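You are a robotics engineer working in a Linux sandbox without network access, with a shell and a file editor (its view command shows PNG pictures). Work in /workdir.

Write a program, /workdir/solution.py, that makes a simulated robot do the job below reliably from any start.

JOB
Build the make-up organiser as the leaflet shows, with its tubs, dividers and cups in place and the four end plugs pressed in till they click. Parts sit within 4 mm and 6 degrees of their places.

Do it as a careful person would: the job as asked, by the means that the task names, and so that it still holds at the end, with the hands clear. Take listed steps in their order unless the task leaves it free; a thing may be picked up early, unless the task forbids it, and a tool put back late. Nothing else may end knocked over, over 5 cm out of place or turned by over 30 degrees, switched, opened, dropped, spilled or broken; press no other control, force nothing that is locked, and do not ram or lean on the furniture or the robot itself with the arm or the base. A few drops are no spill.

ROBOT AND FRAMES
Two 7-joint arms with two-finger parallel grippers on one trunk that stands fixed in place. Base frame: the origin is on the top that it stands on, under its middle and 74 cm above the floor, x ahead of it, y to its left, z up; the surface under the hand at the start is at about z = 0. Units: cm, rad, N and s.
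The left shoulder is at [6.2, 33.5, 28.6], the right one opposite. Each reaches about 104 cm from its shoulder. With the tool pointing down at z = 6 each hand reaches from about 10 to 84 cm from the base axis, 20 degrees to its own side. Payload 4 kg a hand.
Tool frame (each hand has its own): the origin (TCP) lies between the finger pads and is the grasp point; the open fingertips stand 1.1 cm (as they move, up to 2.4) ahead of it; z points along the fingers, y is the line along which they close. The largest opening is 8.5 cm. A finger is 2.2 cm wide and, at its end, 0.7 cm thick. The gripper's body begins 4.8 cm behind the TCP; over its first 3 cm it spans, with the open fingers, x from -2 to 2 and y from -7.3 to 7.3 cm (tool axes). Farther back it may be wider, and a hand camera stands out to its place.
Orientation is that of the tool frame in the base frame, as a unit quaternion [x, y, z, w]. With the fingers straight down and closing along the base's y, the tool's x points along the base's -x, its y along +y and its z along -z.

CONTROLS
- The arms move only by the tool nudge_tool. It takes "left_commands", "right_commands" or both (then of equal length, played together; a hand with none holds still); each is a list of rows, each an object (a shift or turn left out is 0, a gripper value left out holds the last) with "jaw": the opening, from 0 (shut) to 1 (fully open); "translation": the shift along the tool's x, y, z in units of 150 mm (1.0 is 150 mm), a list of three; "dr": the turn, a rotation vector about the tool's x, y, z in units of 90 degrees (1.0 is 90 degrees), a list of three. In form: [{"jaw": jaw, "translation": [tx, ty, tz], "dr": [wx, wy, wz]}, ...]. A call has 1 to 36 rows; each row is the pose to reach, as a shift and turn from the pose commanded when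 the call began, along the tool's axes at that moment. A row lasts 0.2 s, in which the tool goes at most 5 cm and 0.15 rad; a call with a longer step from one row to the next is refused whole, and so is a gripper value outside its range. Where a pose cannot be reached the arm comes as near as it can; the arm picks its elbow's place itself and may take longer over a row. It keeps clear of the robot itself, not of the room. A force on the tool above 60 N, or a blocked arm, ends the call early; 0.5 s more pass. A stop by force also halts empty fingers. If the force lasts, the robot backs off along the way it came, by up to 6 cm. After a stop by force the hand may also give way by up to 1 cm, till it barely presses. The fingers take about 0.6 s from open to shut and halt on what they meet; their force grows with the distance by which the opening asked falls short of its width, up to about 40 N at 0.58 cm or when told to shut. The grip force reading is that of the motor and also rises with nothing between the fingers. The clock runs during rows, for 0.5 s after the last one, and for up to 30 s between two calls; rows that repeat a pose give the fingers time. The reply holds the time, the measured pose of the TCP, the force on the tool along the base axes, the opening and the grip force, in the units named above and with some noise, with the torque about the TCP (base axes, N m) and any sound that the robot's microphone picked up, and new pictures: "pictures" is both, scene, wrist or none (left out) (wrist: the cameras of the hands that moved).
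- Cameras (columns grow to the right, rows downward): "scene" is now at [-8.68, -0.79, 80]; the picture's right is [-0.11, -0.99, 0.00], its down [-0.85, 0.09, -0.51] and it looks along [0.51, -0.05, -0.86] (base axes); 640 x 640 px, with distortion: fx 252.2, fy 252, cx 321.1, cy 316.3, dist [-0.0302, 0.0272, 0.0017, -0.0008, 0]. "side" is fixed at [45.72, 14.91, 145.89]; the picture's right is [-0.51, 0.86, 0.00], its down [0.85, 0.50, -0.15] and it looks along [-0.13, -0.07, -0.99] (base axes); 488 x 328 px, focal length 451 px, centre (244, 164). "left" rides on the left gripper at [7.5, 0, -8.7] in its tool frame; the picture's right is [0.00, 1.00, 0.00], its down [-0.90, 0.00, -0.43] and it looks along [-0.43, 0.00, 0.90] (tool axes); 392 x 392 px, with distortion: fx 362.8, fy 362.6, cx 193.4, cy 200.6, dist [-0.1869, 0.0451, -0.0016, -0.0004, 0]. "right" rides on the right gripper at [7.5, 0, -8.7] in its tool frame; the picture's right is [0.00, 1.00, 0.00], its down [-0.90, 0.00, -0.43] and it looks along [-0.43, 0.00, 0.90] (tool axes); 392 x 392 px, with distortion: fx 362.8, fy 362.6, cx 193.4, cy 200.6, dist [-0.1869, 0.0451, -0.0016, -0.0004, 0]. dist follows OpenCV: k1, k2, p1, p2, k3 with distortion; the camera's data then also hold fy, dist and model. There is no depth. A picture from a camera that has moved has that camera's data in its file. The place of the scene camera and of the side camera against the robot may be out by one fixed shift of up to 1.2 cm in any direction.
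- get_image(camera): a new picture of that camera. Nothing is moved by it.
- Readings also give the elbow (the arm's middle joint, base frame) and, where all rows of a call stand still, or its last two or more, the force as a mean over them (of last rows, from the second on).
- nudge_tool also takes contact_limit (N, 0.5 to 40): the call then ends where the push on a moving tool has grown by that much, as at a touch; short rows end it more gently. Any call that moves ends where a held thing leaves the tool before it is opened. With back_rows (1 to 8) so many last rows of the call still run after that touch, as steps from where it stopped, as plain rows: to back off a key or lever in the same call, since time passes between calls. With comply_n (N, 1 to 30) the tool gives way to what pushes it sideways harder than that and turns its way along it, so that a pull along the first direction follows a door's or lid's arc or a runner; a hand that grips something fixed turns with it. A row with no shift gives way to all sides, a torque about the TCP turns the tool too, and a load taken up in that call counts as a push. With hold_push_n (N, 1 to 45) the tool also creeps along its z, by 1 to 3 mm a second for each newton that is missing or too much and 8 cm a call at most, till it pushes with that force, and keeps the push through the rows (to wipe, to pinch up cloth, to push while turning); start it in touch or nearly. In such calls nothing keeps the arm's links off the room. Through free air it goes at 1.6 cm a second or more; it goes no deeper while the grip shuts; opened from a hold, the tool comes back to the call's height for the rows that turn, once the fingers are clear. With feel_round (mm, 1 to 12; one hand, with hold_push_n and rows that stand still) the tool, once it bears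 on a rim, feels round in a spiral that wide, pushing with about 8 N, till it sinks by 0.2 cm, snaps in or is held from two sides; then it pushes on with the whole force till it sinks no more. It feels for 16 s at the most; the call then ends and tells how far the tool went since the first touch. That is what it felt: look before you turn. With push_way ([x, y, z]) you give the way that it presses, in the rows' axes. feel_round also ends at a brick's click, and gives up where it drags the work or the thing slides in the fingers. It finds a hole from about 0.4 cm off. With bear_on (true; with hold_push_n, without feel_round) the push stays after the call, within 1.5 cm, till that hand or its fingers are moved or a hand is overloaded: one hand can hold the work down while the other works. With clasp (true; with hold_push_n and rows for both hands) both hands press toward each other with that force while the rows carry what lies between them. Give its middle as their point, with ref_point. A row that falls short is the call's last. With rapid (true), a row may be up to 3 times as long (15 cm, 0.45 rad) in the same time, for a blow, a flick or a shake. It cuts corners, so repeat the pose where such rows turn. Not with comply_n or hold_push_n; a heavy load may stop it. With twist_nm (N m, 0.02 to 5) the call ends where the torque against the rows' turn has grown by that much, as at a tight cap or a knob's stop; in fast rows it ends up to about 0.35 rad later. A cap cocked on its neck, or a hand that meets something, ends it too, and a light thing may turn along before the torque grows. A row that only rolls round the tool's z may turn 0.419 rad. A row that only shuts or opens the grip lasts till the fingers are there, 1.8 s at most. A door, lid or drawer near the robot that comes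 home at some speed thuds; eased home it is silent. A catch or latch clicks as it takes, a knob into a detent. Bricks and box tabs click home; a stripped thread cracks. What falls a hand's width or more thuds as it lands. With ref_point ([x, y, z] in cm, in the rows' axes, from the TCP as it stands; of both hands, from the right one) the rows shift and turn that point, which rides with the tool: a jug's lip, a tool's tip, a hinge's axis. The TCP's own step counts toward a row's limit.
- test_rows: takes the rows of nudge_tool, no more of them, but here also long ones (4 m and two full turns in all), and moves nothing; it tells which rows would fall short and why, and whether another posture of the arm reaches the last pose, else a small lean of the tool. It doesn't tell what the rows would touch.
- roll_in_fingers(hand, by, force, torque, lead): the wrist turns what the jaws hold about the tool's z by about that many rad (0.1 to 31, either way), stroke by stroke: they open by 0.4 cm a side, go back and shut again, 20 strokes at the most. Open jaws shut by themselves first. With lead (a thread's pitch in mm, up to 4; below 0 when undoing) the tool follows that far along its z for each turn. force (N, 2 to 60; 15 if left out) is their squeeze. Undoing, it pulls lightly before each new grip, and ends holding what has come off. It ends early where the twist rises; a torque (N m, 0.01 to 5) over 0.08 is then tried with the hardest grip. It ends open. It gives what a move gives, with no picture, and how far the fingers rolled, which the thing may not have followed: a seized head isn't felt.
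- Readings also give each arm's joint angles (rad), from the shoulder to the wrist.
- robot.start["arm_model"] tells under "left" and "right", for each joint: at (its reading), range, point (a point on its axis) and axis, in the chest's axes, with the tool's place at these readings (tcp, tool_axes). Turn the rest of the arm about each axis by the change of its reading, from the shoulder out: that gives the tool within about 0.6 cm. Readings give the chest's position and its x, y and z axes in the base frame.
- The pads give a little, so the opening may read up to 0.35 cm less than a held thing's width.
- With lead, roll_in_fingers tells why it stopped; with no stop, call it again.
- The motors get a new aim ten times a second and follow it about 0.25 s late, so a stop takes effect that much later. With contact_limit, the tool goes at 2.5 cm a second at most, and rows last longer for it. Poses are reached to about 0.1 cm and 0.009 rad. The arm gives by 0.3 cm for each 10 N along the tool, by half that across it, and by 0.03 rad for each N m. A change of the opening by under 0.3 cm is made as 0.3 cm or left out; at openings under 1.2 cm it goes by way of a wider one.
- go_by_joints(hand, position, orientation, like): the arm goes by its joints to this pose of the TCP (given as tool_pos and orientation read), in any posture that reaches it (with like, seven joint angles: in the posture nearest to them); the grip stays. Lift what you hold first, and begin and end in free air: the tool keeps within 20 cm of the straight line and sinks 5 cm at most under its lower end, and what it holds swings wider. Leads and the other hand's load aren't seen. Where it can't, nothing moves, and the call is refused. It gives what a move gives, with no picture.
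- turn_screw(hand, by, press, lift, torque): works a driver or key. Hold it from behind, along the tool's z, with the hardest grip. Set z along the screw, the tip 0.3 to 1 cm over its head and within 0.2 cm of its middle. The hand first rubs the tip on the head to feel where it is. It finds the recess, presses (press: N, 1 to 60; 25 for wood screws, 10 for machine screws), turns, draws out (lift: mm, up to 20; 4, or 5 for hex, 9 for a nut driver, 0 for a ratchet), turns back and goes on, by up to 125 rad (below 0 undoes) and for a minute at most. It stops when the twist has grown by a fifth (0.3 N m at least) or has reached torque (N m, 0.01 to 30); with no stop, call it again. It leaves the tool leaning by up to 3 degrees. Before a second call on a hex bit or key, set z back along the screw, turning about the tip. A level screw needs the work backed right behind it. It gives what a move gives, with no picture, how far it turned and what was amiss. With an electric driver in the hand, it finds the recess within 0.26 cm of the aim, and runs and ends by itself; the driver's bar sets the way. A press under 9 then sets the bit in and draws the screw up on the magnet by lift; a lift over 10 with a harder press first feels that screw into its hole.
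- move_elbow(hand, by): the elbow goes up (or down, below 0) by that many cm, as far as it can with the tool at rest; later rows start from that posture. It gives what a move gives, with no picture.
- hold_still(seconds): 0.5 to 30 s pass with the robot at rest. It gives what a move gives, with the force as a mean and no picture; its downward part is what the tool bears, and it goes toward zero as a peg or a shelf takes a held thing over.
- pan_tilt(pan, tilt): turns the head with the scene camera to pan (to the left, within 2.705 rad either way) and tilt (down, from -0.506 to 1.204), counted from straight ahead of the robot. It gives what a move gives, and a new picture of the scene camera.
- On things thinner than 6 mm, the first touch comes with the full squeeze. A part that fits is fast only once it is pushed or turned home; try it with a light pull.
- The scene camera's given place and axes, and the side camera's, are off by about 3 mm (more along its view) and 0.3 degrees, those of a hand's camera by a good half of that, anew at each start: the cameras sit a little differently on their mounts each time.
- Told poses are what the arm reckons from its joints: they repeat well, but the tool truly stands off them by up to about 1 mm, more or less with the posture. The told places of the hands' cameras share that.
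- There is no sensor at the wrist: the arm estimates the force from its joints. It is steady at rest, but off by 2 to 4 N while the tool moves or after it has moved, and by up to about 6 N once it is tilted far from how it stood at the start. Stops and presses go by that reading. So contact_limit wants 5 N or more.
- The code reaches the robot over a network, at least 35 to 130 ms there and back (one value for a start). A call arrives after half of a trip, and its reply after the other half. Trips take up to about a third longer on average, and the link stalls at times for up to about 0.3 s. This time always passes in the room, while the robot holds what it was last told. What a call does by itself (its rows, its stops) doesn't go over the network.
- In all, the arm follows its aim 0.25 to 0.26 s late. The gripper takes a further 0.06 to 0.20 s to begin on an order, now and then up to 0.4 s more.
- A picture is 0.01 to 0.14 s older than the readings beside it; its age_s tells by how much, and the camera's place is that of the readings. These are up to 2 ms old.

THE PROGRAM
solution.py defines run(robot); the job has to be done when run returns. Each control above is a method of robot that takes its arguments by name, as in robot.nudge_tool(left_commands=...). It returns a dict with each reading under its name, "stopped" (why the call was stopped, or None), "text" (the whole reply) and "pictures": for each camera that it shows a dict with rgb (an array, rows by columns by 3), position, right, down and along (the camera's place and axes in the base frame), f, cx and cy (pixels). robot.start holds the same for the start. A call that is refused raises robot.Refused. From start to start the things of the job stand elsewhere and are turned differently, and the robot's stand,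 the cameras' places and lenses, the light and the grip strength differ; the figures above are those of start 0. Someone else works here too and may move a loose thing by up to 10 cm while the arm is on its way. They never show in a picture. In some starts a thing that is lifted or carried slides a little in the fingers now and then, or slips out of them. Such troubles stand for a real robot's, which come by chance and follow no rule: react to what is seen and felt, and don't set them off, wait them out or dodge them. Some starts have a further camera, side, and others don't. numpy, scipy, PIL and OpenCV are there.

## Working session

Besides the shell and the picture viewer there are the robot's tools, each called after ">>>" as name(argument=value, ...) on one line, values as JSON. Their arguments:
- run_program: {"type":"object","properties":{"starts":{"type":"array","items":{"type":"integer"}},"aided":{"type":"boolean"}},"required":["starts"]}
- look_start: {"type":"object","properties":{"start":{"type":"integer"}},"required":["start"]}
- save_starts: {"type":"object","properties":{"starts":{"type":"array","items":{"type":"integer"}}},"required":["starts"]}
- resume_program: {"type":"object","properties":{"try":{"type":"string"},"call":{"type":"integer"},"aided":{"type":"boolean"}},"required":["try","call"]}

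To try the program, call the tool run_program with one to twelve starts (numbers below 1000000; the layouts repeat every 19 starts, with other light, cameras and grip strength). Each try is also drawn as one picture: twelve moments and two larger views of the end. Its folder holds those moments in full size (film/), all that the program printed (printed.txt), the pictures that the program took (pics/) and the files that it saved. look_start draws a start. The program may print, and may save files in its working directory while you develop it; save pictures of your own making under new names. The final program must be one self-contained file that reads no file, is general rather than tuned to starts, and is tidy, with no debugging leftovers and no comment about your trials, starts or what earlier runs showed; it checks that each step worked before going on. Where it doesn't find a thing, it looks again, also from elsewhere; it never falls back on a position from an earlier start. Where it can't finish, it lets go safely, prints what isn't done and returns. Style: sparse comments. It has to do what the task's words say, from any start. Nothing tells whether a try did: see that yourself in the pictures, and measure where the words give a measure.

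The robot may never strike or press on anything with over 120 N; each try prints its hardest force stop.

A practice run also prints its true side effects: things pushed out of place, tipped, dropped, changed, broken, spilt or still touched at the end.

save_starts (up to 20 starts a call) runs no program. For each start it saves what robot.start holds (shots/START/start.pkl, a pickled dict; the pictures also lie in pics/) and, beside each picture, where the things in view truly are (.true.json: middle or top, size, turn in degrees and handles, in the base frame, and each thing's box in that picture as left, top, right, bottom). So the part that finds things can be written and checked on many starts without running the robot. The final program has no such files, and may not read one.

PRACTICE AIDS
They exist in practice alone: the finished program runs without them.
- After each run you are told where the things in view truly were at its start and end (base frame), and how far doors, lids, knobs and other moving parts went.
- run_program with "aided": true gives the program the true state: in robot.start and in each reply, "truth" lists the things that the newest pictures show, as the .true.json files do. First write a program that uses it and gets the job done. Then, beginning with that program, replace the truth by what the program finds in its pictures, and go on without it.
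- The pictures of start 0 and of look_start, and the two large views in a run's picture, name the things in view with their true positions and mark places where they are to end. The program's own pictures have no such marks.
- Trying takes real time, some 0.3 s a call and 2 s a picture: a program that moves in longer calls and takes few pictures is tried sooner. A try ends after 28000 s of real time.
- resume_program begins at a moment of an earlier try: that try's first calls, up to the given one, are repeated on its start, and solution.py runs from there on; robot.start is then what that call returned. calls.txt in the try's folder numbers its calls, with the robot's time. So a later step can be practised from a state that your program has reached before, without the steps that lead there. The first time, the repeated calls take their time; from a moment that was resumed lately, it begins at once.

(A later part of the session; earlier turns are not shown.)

View /workdir/v/o.png

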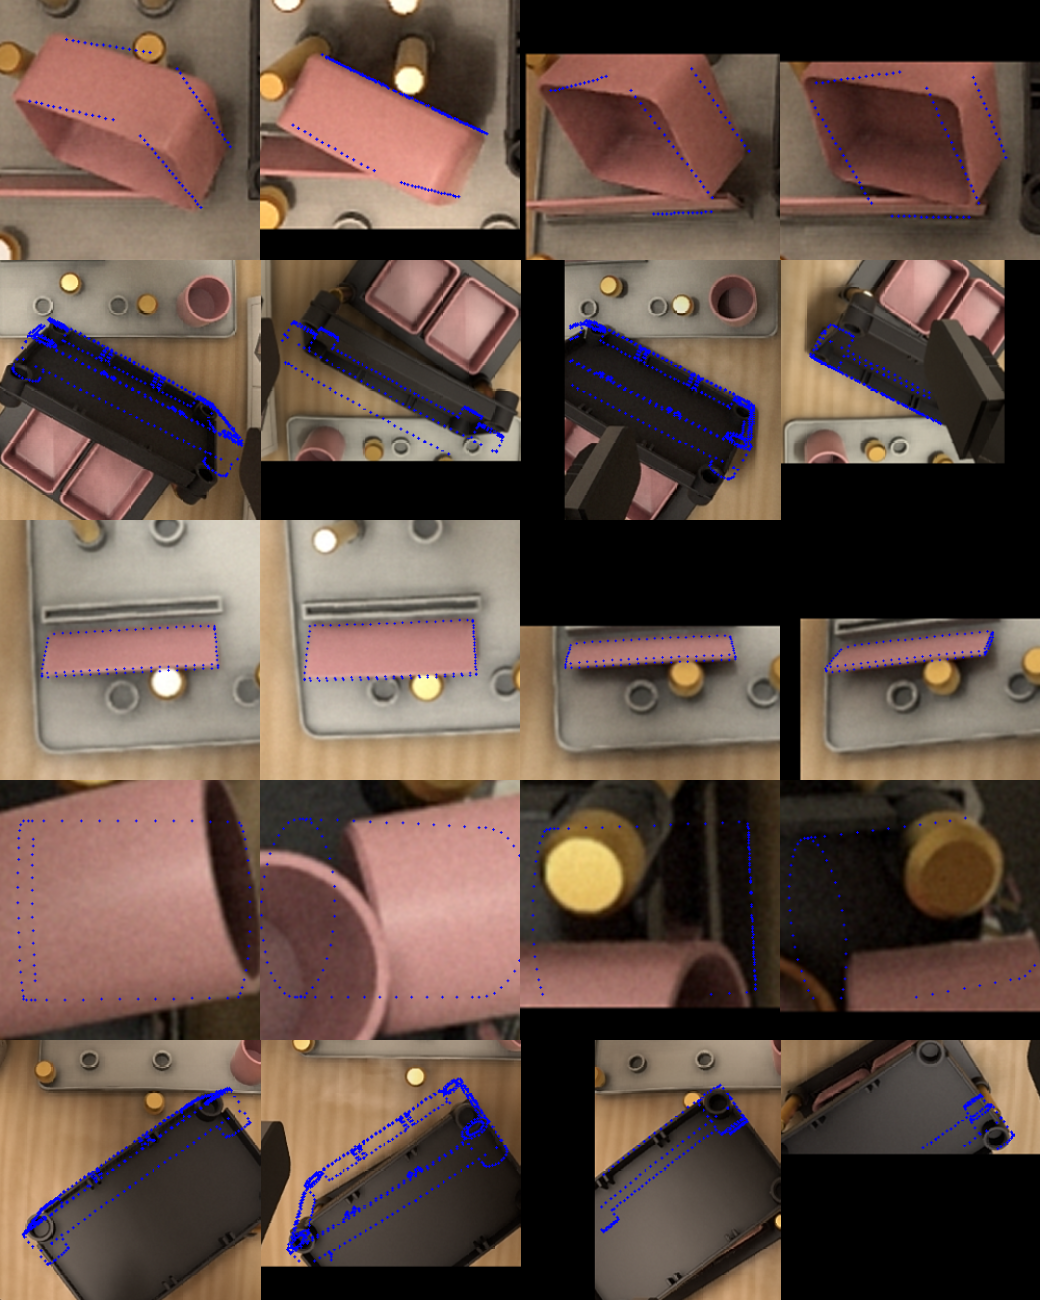

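```bash
cd /workdir && wc -l src/*.py && cat src/a_geom.py && cat mk.py
```

```text
  270 src/a_geom.py
  443 src/b_vision.py
  212 src/c_motion.py
  207 src/d_scene.py
  671 src/e_task.py
 1803 total
"""Builds the make-up organiser with two arms, guided by the cameras on their hands."""
from itertools import chain, product

import cv2
import numpy as np
from scipy.spatial.transform import Rotation

DEG = np.pi / 180
SIGNS = (1, -1)


# ---------------------------------------------------------------- poses (4 x 4 matrices, cm)

def pose(shift=(0, 0, 0), turn=(0, 0, 0)):
    T = np.eye(4)
    T[:3, :3] = cv2.Rodrigues(np.array(turn, float))[0]
    T[:3, 3] = shift
    return T


def spin(angle):
    return pose(turn=(0, 0, angle))


def lean(angle):
    return pose(turn=(0, angle, 0))


def raised(T, by):
    return pose((0, 0, by)) @ T


def inverse(T):
    return np.linalg.inv(T)


def apply(T, points):
    return np.asarray(points, float) @ T[:3, :3].T + T[:3, 3]


def turn_of(T):
    return Rotation.from_matrix(T[:3, :3]).as_rotvec()


def distance(A, B):
    return np.linalg.norm(A[:3, 3] - B[:3, 3])


def heading_of(T):
    return np.arctan2(-T[0, 1], T[1, 1])


def ramp(value, low, high):
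    return np.clip((value - low) / (high - low), 0, 1)


DOWN = lean(np.pi)


# ---------------------------------------------------------------- shapes

class Shape:
    """A rigid thing as the edges that a camera sees and the solids that hide or obstruct."""

    def __init__(self, paint=None):
        self.paint = paint
        self.points, self.tangents = np.zeros((0, 3)), np.zeros((0, 3))
        self.boxes, self.tubes, self.hulls = [], [], []

    def _add(self, points, tangents):
        self.points = np.vstack([self.points, points])
        self.tangents = np.vstack([self.tangents, tangents])

    def line(self, a, b, pitch=0.6):
        a, b = np.array(a, float), np.array(b, float)
        length = np.linalg.norm(b - a)
        n = int(np.ceil(length / pitch))
        self._add(a + np.outer((np.arange(n) + 0.5) / n, b - a), np.tile((b - a) / length, (n, 1)))

    def ring(self, x, y, r, z, n=24):
        a = np.arange(n) * 2 * np.pi / n
        self._add(np.c_[x + r * np.cos(a), y + r * np.sin(a), np.full(n, z)], np.c_[-np.sin(a), np.cos(a), 0 * a])

    def rect(self, x, y, half_x, half_y, z, corner, pitch=0.6):
        for s in SIGNS:
            self.line((x - half_x + corner, y + s * half_y, z), (x + half_x - corner, y + s * half_y, z), pitch)
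            self.line((x + s * half_x, y - half_y + corner, z), (x + s * half_x, y + half_y - corner, z), pitch)

    def box(self, xs, ys, zs):
        self.boxes.append([min(xs), min(ys), min(zs), max(xs), max(ys), max(zs)])
        self.hulls.append(np.array(list(product(xs, ys, zs)), float))

    def tube(self, x, y, bore, r, z0, z1):
        self.tubes.append([x, y, bore, r, z0, z1])
        around = np.arange(12) * np.pi / 6
        self.hulls.append(np.array([(x + r * np.cos(a), y + r * np.sin(a), z) for a in around for z in (z0, z1)]))

    def include(self, other, shift):
        x, y, z = shift
        self._add(other.points + shift, other.tangents)
        self.boxes += [np.add(box, (x, y, z, x, y, z)) for box in other.boxes]
        self.tubes += [np.add(tube, (x, y, 0, 0, z, z)) for tube in other.tubes]
        self.hulls += [hull + shift for hull in other.hulls]

    @property
    def corners(self):
        return np.vstack(self.hulls)

    @property
    def middle(self):
        return (self.corners.min(0) + self.corners.max(0)) / 2

    def edges(self, eye):
        """The fixed edges plus the outlines of the round solids as seen from the eye."""
        points, tangents = [self.points], [self.tangents]
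        for x, y, _, r, z0, z1 in self.tubes:
            n = max(3, int((z1 - z0) / 0.5))
            z = z0 + (np.arange(n) + 0.5) / n * (z1 - z0)
            toward = np.arctan2(eye[1] - y, eye[0] - x)
            half = np.arccos(min(1, r / np.hypot(eye[0] - x, eye[1] - y)))
            for a in (toward + half, toward - half):
                points.append(np.c_[np.full(n, x + r * np.cos(a)), np.full(n, y + r * np.sin(a)), z])
                tangents.append(np.tile((0, 0, 1.0), (n, 1)))
        return np.vstack(points), np.vstack(tangents)

    def hides(self, points, eye, grow):
        """Which points are hidden from the eye by the solids, these grown by a margin."""
        ray = eye - points
        ray[abs(ray) < 1e-9] = 1e-9
        hidden = np.zeros(len(points), bool)
        if self.boxes:
            boxes = np.array(self.boxes)
            a = (boxes[:, :3] - grow - points[:, None]) / ray[:, None]
            b = (boxes[:, 3:] + grow - points[:, None]) / ray[:, None]
            enter, leave = np.minimum(a, b).max(2), np.maximum(a, b).min(2)
            hidden |= ((leave > np.maximum(enter, 0)) & (enter < 1)).any(1)
        if self.tubes:
            x, y, bore, r, z0, z1 = np.array(self.tubes).T
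            a, b = (z0 - grow - points[:, 2:]) / ray[:, 2:], (z1 + grow - points[:, 2:]) / ray[:, 2:]
            enter, leave = np.maximum(np.minimum(a, b), 0), np.minimum(np.maximum(a, b), 1)
            origin = (points[:, :1] - x) + 1j * (points[:, 1:2] - y)
            along = ray[:, :1] + 1j * ray[:, 1:2]
            nearest = np.clip(-(origin / along).real, enter, np.maximum(enter, leave))
            farthest = np.maximum(abs(origin + enter * along), abs(origin + leave * along))
            hidden |= ((leave > enter) & (abs(origin + nearest * along) < r + grow) & (farthest > bore - grow)).any(1)
        return hidden


SOCKETS = [(a * 9.8, b * 5.3) for a, b in product(SIGNS, SIGNS)]


def add_sockets(shape, z0, z1):
    for x, y in SOCKETS:
        shape.tube(x, y, 0.8, 1.25, z0, z1)
        shape.ring(x, y, 0.8, z1)
        shape.ring(x, y, 1.25, z1)


def make_base():
    shape = Shape("black")
    shape.box((-11, 11), (-6.5, 6.5), (0, 0.8))
    shape.rect(0, 0, 11, 6.5, 0.8, 0.3)
    shape.rect(0, 0, 11, 6.5, 0, 0.3)
    add_sockets(shape, 0.8, 2.6)
    for x, s in product((4.09, -4.09), SIGNS):
        shape.box((x + s * 3.76, x + s * 3.99), (-4.87, 4.87), (0.8, 1.27))
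        shape.box((x - 3.99, x + 3.99), (s * 4.64, s * 4.87), (0.8, 1.27))
        for z in (0.8, 1.27):
            shape.rect(x, 0, 3.875 + 0.115 * s, 4.755 + 0.115 * s, z, 0.3, 1.2)
    return shape


def make_shelf(ringed):
    shape = Shape("black")
    shape.box((-11, 11), (-6.5, 6.5), (1.4, 1.8))
    shape.rect(0, 0, 11, 6.5, 1.4, 0.3)
    add_sockets(shape, 0, 3.4)
    for x, y in SOCKETS:
        shape.ring(x, y, 1.25, 0)
    for s in SIGNS:
        shape.box((-8.62, 8.62), (s * 6.2, s * 6.5), (1.8, 3.4))
        shape.box((s * 10.7, s * 11), (-4.12, 4.12), (1.8, 3.4))
        for inset, z in ((0, 3.4), (0.3, 3.4), (0.3, 1.8)):
            shape.line((-8.62, s * (6.5 - inset), z), (8.62, s * (6.5 - inset), z))
            shape.line((s * (11 - inset), -4.12, z), (s * (11 - inset), 4.12, z))
        if ringed:
            shape.tube(s * 4.2, 0, 2.66, 2.94, 1.8, 2.6)
            for r, z in product((2.66, 2.94), (1.8, 2.6)):
                shape.ring(s * 4.2, 0, r, z, 32)
            continue
        for end, flank in product(SIGNS, SIGNS):
            xs = (s * 3.4 + flank * 0.27, s * 3.4 + flank * 0.56)
            shape.box(xs, (end * 5.43, end * 6.2), (1.8, 3.4))
            shape.line((xs[0], end * 5.43, 3.4), (xs[1], end * 5.43, 3.4))
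            for x in xs:
                shape.line((x, end * 5.5, 3.4), (x, end * 6.15, 3.4), 0.22)
                shape.line((x, end * 5.43, 2.0), (x, end * 5.43, 3.3), 0.45)
    return shape


def make_post():
    shape = Shape("gold")
    shape.tube(0, 0, 0, 0.8, 0.15, 8.35)
    for r, z in ((0.645, 0), (0.8, 0.15), (0.8, 8.35), (0.645, 8.5)):
        shape.ring(0, 0, r, z)
    return shape


def make_plug():
    shape = Shape("gold")
    shape.tube(0, 0, 0, 0.78, 0.05, 1.2)
    shape.tube(0, 0, 0, 1.25, 1.2, 2.2)
    shape.box((-0.66, 0.66), (-0.66, 0.66), (2.2, 2.5))
    for r, z in ((0.78, 0.05), (1.25, 1.2), (1.25, 2.2), (0.95, 2.5)):
        shape.ring(0, 0, r, z, 32)
    return shape


def make_cup():
    shape = Shape("pink")
    shape.tube(0, 0, 2.23, 2.5, 0.35, 6)
    shape.tube(0, 0, 0, 2.5, 0, 0.35)
    for r, z in ((2.5, 0), (2.23, 0.35), (2.23, 6), (2.5, 6)):
        shape.ring(0, 0, r, z, 40)
    return shape


def make_tub():
    shape = Shape("pink")
    shape.box((-3.3, 3.3), (-4.2, 4.2), (0, 0.3))
    for s in SIGNS:
        shape.box((s * 3.34, s * 3.6), (-4.5, 4.5), (0.25, 3.95))
        shape.box((-3.6, 3.6), (s * 4.24, s * 4.5), (0.25, 3.95))
    for inset, z in ((0, 0.25), (0, 3.95), (0.26, 3.95)):
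        shape.rect(0, 0, 3.6 - inset, 4.5 - inset, z, 0.8, 0.4)
    return shape


def make_divider():
    shape = Shape("pink")
    shape.box((-0.18, 0.18), (-6, 6), (0, 4.2))
    for s, z in product(SIGNS, (0, 4.2)):
        shape.line((s * 0.18, -5.9, z), (s * 0.18, 5.9, z))
        shape.line((-0.15, s * 6, z), (0.15, s * 6, z), 0.1)
    for a, b in product(SIGNS, SIGNS):
        shape.line((a * 0.18, b * 6, 0.2), (a * 0.18, b * 6, 4.0), 0.5)
    return shape


SHAPES = {"base": make_base(), "grooved shelf": make_shelf(False), "ringed shelf": make_shelf(True),
          "post": make_post(), "plug": make_plug(), "cup": make_cup(), "tub": make_tub(), "divider": make_divider()}
ROUND = ("post", "plug", "cup")
HOLDERS = {"post": Shape(), "divider": Shape()}
HOLDERS["post"].tube(0, 0, 0, 1.2, 0, 1.6)
HOLDERS["divider"].box((-0.55, 0.55), (-6.4, 6.4), (0, 1.2))


def fingertip(gap):
    """How far the fingertips stand ahead of the tool's origin."""
    return np.sqrt(5.7 ** 2 - (gap / 2 - 0.55) ** 2) - 3.28


def make_hand(gap):
    shape, tip, half = Shape(), fingertip(gap), gap / 2
    for s in SIGNS:
        shape.box((-1.1, 1.1), (s * half, s * (half + 0.7)), (tip - 3.75, tip))
        for back, out, wide in ((1.2, 1.35, 0.9), (2.5, 1.9, 1.2), (3.8, 3.0, 1.8)):
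            shape.box((-wide, wide), (s * (half + 0.3), s * (half + out)), (tip - back - 3, tip - back))
    shape.box((-2, 2), (-5.6 - 0.2 * gap, 5.6 + 0.2 * gap), (-9, min(-4.8, tip - 6.5)))
    return shape
"""mk.py [final] | [RUN CALL [experiment.py]]"""
import sys,glob,base64
src=''.join(open(f).read() for f in sorted(glob.glob('/workdir/src/*.py')))
if sys.argv[1:]!=['final']:
    res=None; extra=''
    if sys.argv[1:]==['chaos']: sys.argv[1:]=[]; extra=open('/workdir/chaos.py').read()
    if sys.argv[1:]: res=(int(sys.argv[2]),base64.b64encode(open('/workdir/runs/%s/state%03d.bin'%(sys.argv[1],int(sys.argv[2])),'rb').read()).decode())
    src+=open('/workdir/devtail.py').read()+'\nRESUME = %r\n'%(res,)
    if sys.argv[3:]: src+=open(sys.argv[3]).read()
    src+=extra
compile(src,'solution.py','exec')
open('/workdir/solution.py','w').write(src)
```

```bash
cd /workdir && cat src/b_vision.py
```

```text
# ---------------------------------------------------------------- pictures

MOUNT = pose((7.5, 0, -8.73), (0, -25.5 * DEG, 0)) @ spin(np.pi / 2)
WOOD, TRAY = np.array([0.15, 0.25]), np.array([0.01, 0.04])


class Camera:
    """What is learnt about a hand's camera: its true seat on the hand and its colour cast."""

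    def __init__(self):
        self.mount = MOUNT
        self.cast = np.zeros(2)

    def seat_by_fingers(self, view):
        fingers, tip = Shape(), fingertip(view.gap)
        for s in SIGNS:
            y = s * view.gap / 2
            fingers.line((-0.8, y, tip), (0.8, y, tip), 0.13)
            fingers.line((-1.1, y, tip - 0.4), (-1.1, y, tip - 3.3), 0.24)
            fingers.line((1.1, y + s * 0.645, tip - 0.45), (1.1, y + s * 0.645, tip - 1), 0.14)
            fingers.line((1.1, y + s * 0.15, tip - 0.37), (1.1, y + s * 0.5, tip - 0.37), 0.04)
        found, _ = fit(fingers, view.tool, [view], (0.45, 0.45, 0.45, 0.002, 0.002, 0.002), (0, 1, 2),
                       frame=view.tool @ MOUNT, cover=None)
        return inverse(found) @ view.tool @ self.mount

    def calibrate(self, views):
        seats = [self.seat_by_fingers(view) for view in views]
        self.mount = pose(np.median([seat[:3, 3] for seat in seats], 0)) @ pose(turn=turn_of(MOUNT))
        chroma = np.vstack([view.chroma()[:240:4, ::4].reshape(-1, 2) for view in views])
        counts = cv2.GaussianBlur(np.histogram2d(*chroma.T, 120, [(-0.4, 0.8)] * 2)[0], None, 1.5)
        pairs = counts * np.roll(counts, np.rint(100 * (WOOD - TRAY)).astype(int), (0, 1))
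        self.cast = (np.array(np.unravel_index(pairs.argmax(), pairs.shape)) - 39.5) / 100 - WOOD


class View:
    """One picture of a hand's camera."""

    def __init__(self, reply, hand, camera):
        self.data = data = reply["pictures"][hand]
        self.camera, self.gap = camera, reply[hand + "_finger_gap"]
        axes = np.array([data["right"], data["down"], data["along"]]).T
        self.tool = pose(reply[hand + "_tool_pos"], Rotation.from_matrix(axes @ MOUNT[:3, :3].T).as_rotvec())
        self.rgb = data["rgb"].astype(np.float32)
        self.hand = make_hand(self.gap)
        self.grain = self._edge_directions()
        self._paints = None
        self.clear = np.zeros(self.rgb.shape[:2], np.float32)
        self.clear[2:-2, 2:-2] = 1
        for hull in self.hand.hulls[:-1]:
            self.fill(self.clear, apply(self.tool, hull), 0)
        self.clear = cv2.erode(self.clear, np.ones((9, 9)))

    @property
    def eye(self):
        return (self.tool @ self.camera.mount)[:3, 3]

    def project(self, points):
        local = apply(inverse(self.tool @ self.camera.mount), points)
        depth = np.maximum(local[..., 2], 0.1)
        x, y = np.clip(local[..., 0] / depth, -1, 1), np.clip(local[..., 1] / depth, -1, 1)
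        k1, k2, p1, p2, _ = self.data.get("dist", (0,) * 5)
        r2 = x * x + y * y
        radial = 1 + k1 * r2 + k2 * r2 * r2
        u = self.data["f"] * (x * radial + 2 * p1 * x * y + p2 * (r2 + 2 * x * x))
        v = self.data.get("fy", self.data["f"]) * (y * radial + p1 * (r2 + 2 * y * y) + 2 * p2 * x * y)
        return np.stack([u + self.data["cx"], v + self.data["cy"]], -1)

    def fill(self, image, hull, value):
        cv2.fillConvexPoly(image, cv2.convexHull(np.rint(self.project(hull)).astype(np.int32)), value)

    def shows(self, points, cover):
        """Which points lie in the picture, hidden neither by the hand nor by the (shape, pose) pairs of cover."""
        pixels = self.project(points)
        seen = ((pixels > 4) & (pixels < np.array(self.rgb.shape[1::-1]) - 5)).all(1)
        for shape, T in [] if cover is None else [(self.hand, self.tool), *cover]:
            back = inverse(T)
            seen[seen] = ~shape.hides(apply(back, points[seen]), apply(back, self.eye), 0.06)
        return seen

    def _edge_directions(self):
        """Per pixel, twice the angle of the edge's normal as a complex number; 1 long at a clear edge."""
        soft = cv2.GaussianBlur(16 * np.sqrt(self.rgb), None, 0.8)
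        slope = (cv2.Sobel(soft, -1, 1, 0) + 1j * cv2.Sobel(soft, -1, 0, 1)) / 8
        field = (slope ** 2).sum(2) / ((abs(slope) ** 2).sum(2) + 16)
        return cv2.GaussianBlur(field.real, None, 0.8) + 1j * cv2.GaussianBlur(field.imag, None, 0.8)

    def chroma(self):
        return -np.diff(np.log(cv2.GaussianBlur(self.rgb, None, 0.8) + 8))

    def paint(self, name):
        """Per pixel, how much it looks like that material."""
        if self._paints is None:
            red, yellow = np.moveaxis(self.chroma() - self.camera.cast, 2, 0)
            light = cv2.GaussianBlur(self.rgb.mean(2), None, 0.8)
            bright = np.percentile(light, 85)
            around = cv2.morphologyEx(light, cv2.MORPH_OPEN, cv2.getStructuringElement(cv2.MORPH_ELLIPSE, (27, 27)))
            gold = ramp(yellow - red, 0.15, 0.23) * ramp(light / bright, 0.15, 0.3)
            glare = ramp(light - around, 20, 45) * ramp(light / bright, 1.05, 1.15) * ramp(red, 0.1, 0.05)
            paints = {"gold": np.maximum(gold, glare),
                      "pink": ramp(red - 0.7 * yellow, 0.07, 0.15) * ramp(yellow, -0.2, -0.1),
                      "black": ramp(light / bright, 0.72, 0.56) * ramp(np.hypot(red - 0.02, yellow - 0.02), 0.2, 0.14),
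                      "wood": ramp(yellow, 0.15, 0.2) * (1 - gold),
                      "plain": 1 - abs(self.grain)}
            self._paints = {key: value.astype(np.float32) for key, value in paints.items()}
        return self._paints[name]

    def nearest_edges(self, pixels, normals, reach):
        """Offset along each normal to the best edge within reach (px), and that edge's clearness."""
        steps = np.arange(-np.ceil(reach) - 1, np.ceil(reach) + 1.1, 0.5)
        profile = 0
        for aside in (-1, 0, 1):
            at = pixels[:, None] + steps[:, None] * normals[:, None] + aside * (normals[:, ::-1] * (1, -1))[:, None]
            profile = profile + cv2.remap(self.rgb, at.astype(np.float32), None, cv2.INTER_CUBIC,
                                          borderMode=cv2.BORDER_REPLICATE) / 3
        slope = np.linalg.norm(profile[:, 2:] - profile[:, :-2], axis=2)
        before, here, after = slope[:, :-2], slope[:, 1:-1], slope[:, 2:]
        steps = steps[2:-2]
        merit = ((here >= before) & (here > after)) * np.minimum(here, 25) ** 0.7 * np.exp(-1.4 * (steps / reach) ** 2)
        best = np.arange(len(pixels)), merit.argmax(1)
        between = (before - after)[best] / np.minimum((before - 2 * here + after)[best], -1e-9)
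        return steps[best[1]] + 0.25 * np.clip(between, -1, 1), (merit[best] > 0) * ramp(here[best], 2, 12)


def sample(image, pixels):
    column = np.clip(np.rint(pixels[..., 0]).astype(int), 0, image.shape[1] - 1)
    return image[np.clip(np.rint(pixels[..., 1]).astype(int), 0, image.shape[0] - 1), column]


def outline(shape, T, view, cover, frame):
    """The visible edge points of a shape: their pixels, normals and how the pixels move with the pose."""
    eye = apply(inverse(T), view.eye)
    points, tangents = shape.edges(eye)
    free = ~shape.hides(points, eye, -0.02)
    points, tangents = apply(T, points[free]), tangents[free] @ T[:3, :3].T
    pixels = view.project(points)
    along = view.project(points + 0.01 * tangents) - pixels
    length = np.linalg.norm(along, axis=1)
    keep = view.shows(points, cover) & (length > 0.02)
    points, pixels = points[keep], pixels[keep]
    normals = along[keep, ::-1] * (1, -1) / length[keep, None]
    moves = [points + 1e-3 * axis for axis in frame[:3, :3].T]
    moves += [points + 1e-3 * np.cross(axis, points - frame[:3, 3]) for axis in frame[:3, :3].T]
    return pixels, normals, np.moveaxis(view.project(np.array(moves)) - pixels, 0, 2) / 1e-3


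def inward(shape, T, view, pixels, normals):
    """Per edge point, the side of its normal on which the shape lies; 0 away from the silhouette."""
    mask = np.zeros(view.rgb.shape[:2], np.uint8)
    for hull in shape.hulls:
        view.fill(mask, apply(T, hull), 1)
    return sample(mask, pixels + 2.5 * normals).astype(int) - sample(mask, pixels - 2.5 * normals)


def grid_search(shape, T, outlines, spread, axes):
    """The change of pose along the given axes that lays edges on edges and the silhouette round its colour."""
    axes, ranges = list(axes), []
    for axis in axes:
        speed = max(np.percentile(np.linalg.norm(slopes[..., axis], axis=1), 80) for _, (_, _, slopes) in outlines)
        n = int(np.clip(spread[axis] * speed / 1.7, 1, 11 if len(axes) > 2 else 24))
        ranges.append(np.linspace(-spread[axis], spread[axis], 2 * n + 1))
    trials = np.array(list(product(*ranges)), np.float32)
    merit = 0
    thin = 1 + sum(len(pixels) for _, (pixels, _, _) in outlines) // 260
    for view, parts in outlines:
        pixels, normals, slopes = (part[::thin] for part in parts)
        moved = pixels.astype(np.float32) + np.tensordot(trials, slopes[..., axes].astype(np.float32), (1, 2))
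        merit = merit + (sample(view.grain, moved) @ (normals[:, 0] - 1j * normals[:, 1]) ** 2).real
        if shape.paint:
            side = inward(shape, T, view, pixels, normals)
            moved, step, paint = moved[:, side != 0], (1.5 * side[:, None] * normals)[side != 0], view.paint(shape.paint)
            merit = merit + (sample(paint, moved + step) - sample(paint, moved - step)).sum(1)
    change = np.zeros(6)
    change[axes] = trials[np.argmax(merit * (1 - 0.04 * ((trials / spread[axes]) ** 2).sum(1)))]
    return change


def fit(shape, guess, views, spread, search=(), frame=None, cover=()):
    """Fits a shape's edges to the pictures; returns its pose and the share of edges that were found.

    spread is the doubt in the guess: three shifts and three turns along the axes of frame."""
    spread = np.array(spread, float)
    frame = pose(apply(guess, shape.middle)) if frame is None else frame

    def changed(change):
        return frame @ pose(change[:3], change[3:]) @ inverse(frame) @ guess

    def outlines(change):
        found = [(view, outline(shape, changed(change), view, cover, frame)) for view in views]
        return [(view, parts) for view, parts in found if len(parts[0]) >= 8]

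    change = np.zeros(6)
    if search and outlines(change):
        change = grid_search(shape, guess, outlines(change), spread, search)
    for reach in (3, 2, 1.5, 1.5):
        rows, misses, weights = [], [], []
        for view, (pixels, normals, slopes) in outlines(change):
            miss, clearness = view.nearest_edges(pixels, normals, reach)
            rows.append(np.einsum("ni,nik->nk", normals, slopes))
            misses.append(miss)
            weights.append(clearness * min(2, 80 / len(miss)))
        if not rows:
            return guess, 0.0
        rows, misses, weights = np.vstack(rows), np.concatenate(misses), np.concatenate(weights)
        step = np.zeros(6)
        for _ in range(5):
            weighted = rows.T * weights / (1 + ((misses - rows @ step) / (0.3 * reach)) ** 2)
            step = np.linalg.solve(weighted @ rows + np.diag(spread ** -2), weighted @ misses - change / spread ** 2)
        change += step
    agreement = [(sample(view.grain, pixels) * (normals[:, 0] - 1j * normals[:, 1]) ** 2).real
                 for view, (pixels, normals, _) in outlines(change)]
    return changed(change), np.concatenate(agreement).mean() if agreement else 0.0


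def painted(shape, T, views, cover=()):
    """The share of a shape's picture that has its colour."""
    points = apply(T, shape.middle + 0.75 * (shape.points - shape.middle))
    values = [value for view in views
              for value in sample(view.paint(shape.paint), view.project(points[view.shows(points, cover)]))]
    return np.mean(values) if values else 0.0


def contrast(shape, T, views, cover=()):
    """How much more of a shape's colour lies just inside its silhouette than just outside."""
    values = []
    for view in views:
        pixels, normals, _ = outline(shape, T, view, cover, np.eye(4))
        if len(pixels):
            side = inward(shape, T, view, pixels, normals)
            reach = max(1.5, 0.15 * view.data["f"] / np.linalg.norm(view.eye - apply(T, shape.middle)))
            pixels, step, paint = pixels[side != 0], (reach * side[:, None] * normals)[side != 0], view.paint(shape.paint)
            values.extend(sample(paint, pixels + step) - sample(paint, pixels - step))
    return np.mean(values) if values else 0.0


# ---------------------------------------------------------------- finding things

CELL = 0.2
TRAY_HALF, TRAY_FLOOR, TRAY_RIM = (15.1, 16.0), 0.5, 0.9
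FOUND, LIKELY, SURE, CLEAR = 0.22, 0.42, 0.5, 0.62


class Plan:
    """A patch of the table as a raster, rows along y and columns along x."""

    def __init__(self, low, high):
        self.low = np.array(low, float)
        self.x, self.y = np.meshgrid(np.arange(low[0], high[0], CELL), np.arange(low[1], high[1], CELL))

    def cells(self, points):
        return (np.asarray(points)[..., :2] - self.low) / CELL

    def stamp(self, points):
        """The cells under the convex hull of the points."""
        mask = np.zeros(self.x.shape, np.uint8)
        cv2.fillConvexPoly(mask, cv2.convexHull(np.rint(self.cells(points) * 16).astype(np.int32)), 1, shift=4)
        return mask

    def paint(self, views, name, z, cover=()):
        """The mean of the pictures' paint on the level z, where cover doesn't hide it; that level comes out sharp."""
        points = np.dstack([self.x, self.y, np.full_like(self.x, z)])
        hulls = [apply(T, hull) for shape, T in cover for hull in shape.hulls]
        total, weight = 0, 0.05
        for view in views:
            clear = view.clear.copy()
            for hull in hulls:
                if hull[:, 2].max() > z:
                    view.fill(clear, hull, 0)
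            pixels = view.project(points).astype(np.float32)
            seen = cv2.remap(clear, pixels, None, cv2.INTER_LINEAR)
            total, weight = total + seen * cv2.remap(view.paint(name), pixels, None, cv2.INTER_LINEAR), weight + seen
        return (total / weight).astype(np.float32)


def disc(radius):
    size = 2 * int(round(radius / CELL)) + 1
    return cv2.getStructuringElement(cv2.MORPH_ELLIPSE, (size, size))


def foot(kind, T):
    """The height of a part's lowest point."""
    return apply(T, np.vstack([SHAPES[kind].corners, SHAPES[kind].points]))[:, 2].min()


def resting(kind, turn):
    """The pose of a part so turned, lying on z = 0 with its middle over the origin."""
    T = pose(turn=turn)
    middle = apply(T, SHAPES[kind].middle)
    return pose((-middle[0], -middle[1], -foot(kind, T))) @ T


UPRIGHT, ON_STEM, ON_SIDE, TOPPLING, ON_HEAD = ((0, angle * DEG, 0) for angle in (0, 68, 90, 110, 180))
# how a part can rest: its turn, the level where it shows best, the step of headings, how many look alike from afar
RESTS = {"base": [(UPRIGHT, 0.8, 5, 1)],
         "grooved shelf": [(UPRIGHT, 2.6, 5, 1)],
         "ringed shelf": [(UPRIGHT, 2.6, 5, 1)],
         "tub": [(UPRIGHT, 3.0, 6, 1)],
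         "cup": [(UPRIGHT, 4.5, 180, 1), (ON_SIDE, 2.5, 12, 4), (ON_HEAD, 4.5, 180, 1)],
         "divider": [(UPRIGHT, 4.2, 3, 1), (ON_SIDE, 0.3, 5, 1)],
         "post": [(UPRIGHT, (4, 6.5, 8.2), 180, 1), (ON_SIDE, 0.8, 6, 1)],
         "plug": [(UPRIGHT, 2.3, 180, 1), (ON_STEM, 1.3, 180, 12), (ON_SIDE, 1.3, 180, 12), (ON_HEAD, 1.2, 180, 1)]}


def sightings(kind, rest, views, plan, floor, allowed, cover, count):
    """Rough poses on the floor at which a blot of the part's colour has the part's outline."""
    turn, level, step, alike = rest
    shape, T = SHAPES[kind], resting(kind, turn)
    paint = np.mean([plan.paint(views, shape.paint, floor + z, cover) for z in np.atleast_1d(level)], 0) * allowed
    reach = np.linalg.norm(apply(T, shape.corners)[:, :2], axis=1).max() + 1.6
    half = np.ceil(reach / CELL) * CELL
    small = Plan((-half, -half), (half + CELL / 2, half + CELL / 2))
    best, heading = np.full(paint.shape, -1, np.float32), np.zeros(paint.shape)
    for angle in np.arange(0, 180, step) * DEG:
        inside = small.stamp(apply(spin(angle) @ T, shape.corners))
        around = cv2.dilate(inside, disc(1.2)) - cv2.dilate(inside, disc(0.4))
        merit = cv2.filter2D(paint, -1, inside / inside.sum() - around / around.sum(), borderType=cv2.BORDER_CONSTANT)
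        heading[merit > best] = angle
        best = np.maximum(best, merit)
    for _ in range(count):
        cell = np.unravel_index(best.argmax(), best.shape)
        if best[cell] < 0.2:
            return
        x, y = plan.x[cell], plan.y[cell]
        yield [pose((x, y, floor), (0, 0, heading[cell] + 2 * np.pi * i / alike)) @ T for i in range(alike)]
        best[np.hypot(plan.x - x, plan.y - y) < 0.6 * reach] = 0


def colour_votes(views, name, cover, points):
    """Per point, the views that show the colour there less those that don't; known parts are left out of the vote."""
    votes = 0
    for view in views:
        behind, alike = view.clear.copy(), view.clear.copy()
        for shape, T in cover:
            for hull in shape.hulls:
                view.fill(alike if shape.paint == name else behind, apply(T, hull), 0)
        paint = view.paint(name)
        votes = votes + sample(cv2.erode(alike, np.ones((5, 5))) * (paint - behind * (1 - paint)), view.project(points))
    return votes


def tumbled(kind, views, low, high, cover, count):
    """Rough poses within the box, turned any way, at which the part fits into its colour in all the views."""
    shape, dice, pitch = SHAPES[kind], np.random.default_rng(0), 0.4
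    grid = np.stack(np.meshgrid(*[np.arange(a, b, pitch) for a, b in zip(low, high)], indexing="ij"), -1)
    votes = np.pad(colour_votes(views, shape.paint, cover, grid), 1, constant_values=-1)
    edges = shape.edges(shape.middle + (99, 0, 0))[0] - shape.middle
    edges = 0.92 * edges[dice.permutation(len(edges))[:90]]

    def merit(middles, turns):
        cells = np.rint((middles[:, None] + edges @ turns.as_matrix().transpose(0, 2, 1) - low) / pitch).astype(int) + 1
        return votes[tuple(np.moveaxis(np.clip(cells, 0, np.array(votes.shape) - 1), 2, 0))].mean(1)

    likely = grid[votes[1:-1, 1:-1, 1:-1] > max(1, 0.6 * votes.max())]
    if not len(likely):
        return
    middles, turns = dice.choice(likely, 30000), Rotation.from_quat(dice.normal(size=(30000, 4)))
    best = np.argsort(-merit(middles, turns))[:60]
    for stride in np.geomspace(1, 0.1, 20):
        tries = np.repeat(best, 40)
        noise = stride * dice.normal(size=(len(tries), 6)) * (np.arange(len(tries)) % 40 > 0)[:, None]
        middles, turns = middles[tries] + 0.8 * noise[:, :3], Rotation.from_rotvec(0.2 * noise[:, 3:]) * turns[tries]
        best = merit(middles, turns).reshape(-1, 40).argmax(1) + 40 * np.arange(len(best))
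    found = []
    for i in best[np.argsort(-merit(middles[best], turns[best]))]:
        T = pose(middles[i], turns[i].as_rotvec()) @ pose(-shape.middle)
        if len(found) < count and all(distance(T, other) > 1.5 for other in found):
            found.append(T)
            yield T


def facing(views, shape, T, count=4):
    """Of many views, those that show most of a part."""
    if len(views) < count:
        return views
    corners = apply(T, shape.points[::4])
    shown = [(view.shows(corners, ()).mean() - 0.002 * np.linalg.norm(view.eye - T[:3, 3]), i)
             for i, view in enumerate(views)]
    return [views[i] for share, i in sorted(shown, reverse=True)[:count] if share > 0.25]


def holder(kind, T):
    """The tray's stand round the foot of an upright post or divider, as a list of (shape, pose)."""
    return [(HOLDERS[kind], T)] if kind in HOLDERS and T[2, 2] > 0.9 and T[2, 3] < TRAY_RIM else []


def doubt(kind, T, shift):
    """The spread and the search axes for fitting a part that rests on something."""
    height, rocking = (0.25, 0.03) if "shelf" in kind else (0.03, 0.004)
    if kind in ROUND and abs(T[2, 2]) > 0.9:
        return (shift, shift, height, rocking, rocking, 1e-4), (0, 1)
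    return (shift, shift, height, rocking, rocking, shift * (0.3 if kind in ("plug", "cup") else 0.1)), (0, 1, 5)


def settled(kind, T):
    """The same pose, a round part rolled so that its y is level."""
    if kind not in ROUND:
        return T
    return pose(T[:3, 3], (0, 0, np.arctan2(T[1, 2], T[0, 2]))) @ lean(np.arccos(np.clip(T[2, 2], -1, 1)))


def settle(kind, guess, views, cover, shift, askew=False):
    """Refines a rough pose, with askew also in height and lean; returns it with a score from edges and colour."""
    shape = SHAPES[kind]
    cover = [(other, T) for other, T in cover if distance(T, guess) < 25]
    T, _ = fit(shape, guess, views, *doubt(kind, guess, shift), cover=cover + holder(kind, guess))
    cover += holder(kind, T)
    for axes in ((2, 3, 4), (0, 1, 5), (2, 3, 4)) * askew:
        T, _ = fit(shape, T, views, (0.5, 0.5, 0.9, 0.16, 0.16, 0.08), axes, cover=cover)
    T, support = fit(shape, T, views, *doubt(kind, T, 0.25), cover=cover)
    if kind == "plug":  # its few edges drown in glare
        support = (support + contrast(shape, T, views, cover)) / 2
    return T, support * min(1, painted(shape, T, views, cover) / 0.7)


def find_outline(wood, plan, bands, allowed, span):
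    """The pose at which the weighted bands, each a list of (xs, ys) rectangles, cover the most wood."""
    small, best = Plan((-26, -26), (26.1, 26.1)), (-np.inf, None)
    for angle in np.arange(-span, span + 1) * DEG:
        kernel = 0
        for weight, rectangles in bands:
            band = np.max([small.stamp(apply(spin(angle), list(product(xs, ys, [0])))) for xs, ys in rectangles], 0)
            kernel = kernel + band / band.sum() * weight
        merit = cv2.filter2D(wood, -1, kernel, borderType=cv2.BORDER_CONSTANT) * allowed
        cell = np.unravel_index(merit.argmax(), merit.shape)
        if merit[cell] > best[0]:
            best = merit[cell], pose((plan.x[cell], plan.y[cell], 0), (0, 0, angle))
    return best[1]


def find_leaflet(wood, plan):
    """The pose of the middle of the leaflet's foot: a long edge with wood before it and beside it."""
    bands = [(0.7, [((-1.4, -0.2), (-20, 20))]), (0.3, [((0.2, 1.6), (s * 22, s * 24)) for s in SIGNS]),
             (-1, [((0.2, 1.6), (-20, 20))])]
    return find_outline(wood, plan, bands, (abs(plan.x - 52) < 16) & (abs(plan.y) < 25), 8)


def find_tray(wood, plan, side):
    def frame(a, b):
        x, y = TRAY_HALF
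        return [band for s in SIGNS for band in (((s * (x + a), s * (x + b)), (-y, y)), ((-x, x), (s * (y + a), s * (y + b))))]

    return find_outline(wood, plan, [(1, frame(0.1, 0.9)), (-1, frame(-0.9, -0.1))], side * plan.y > 5, 25)
```

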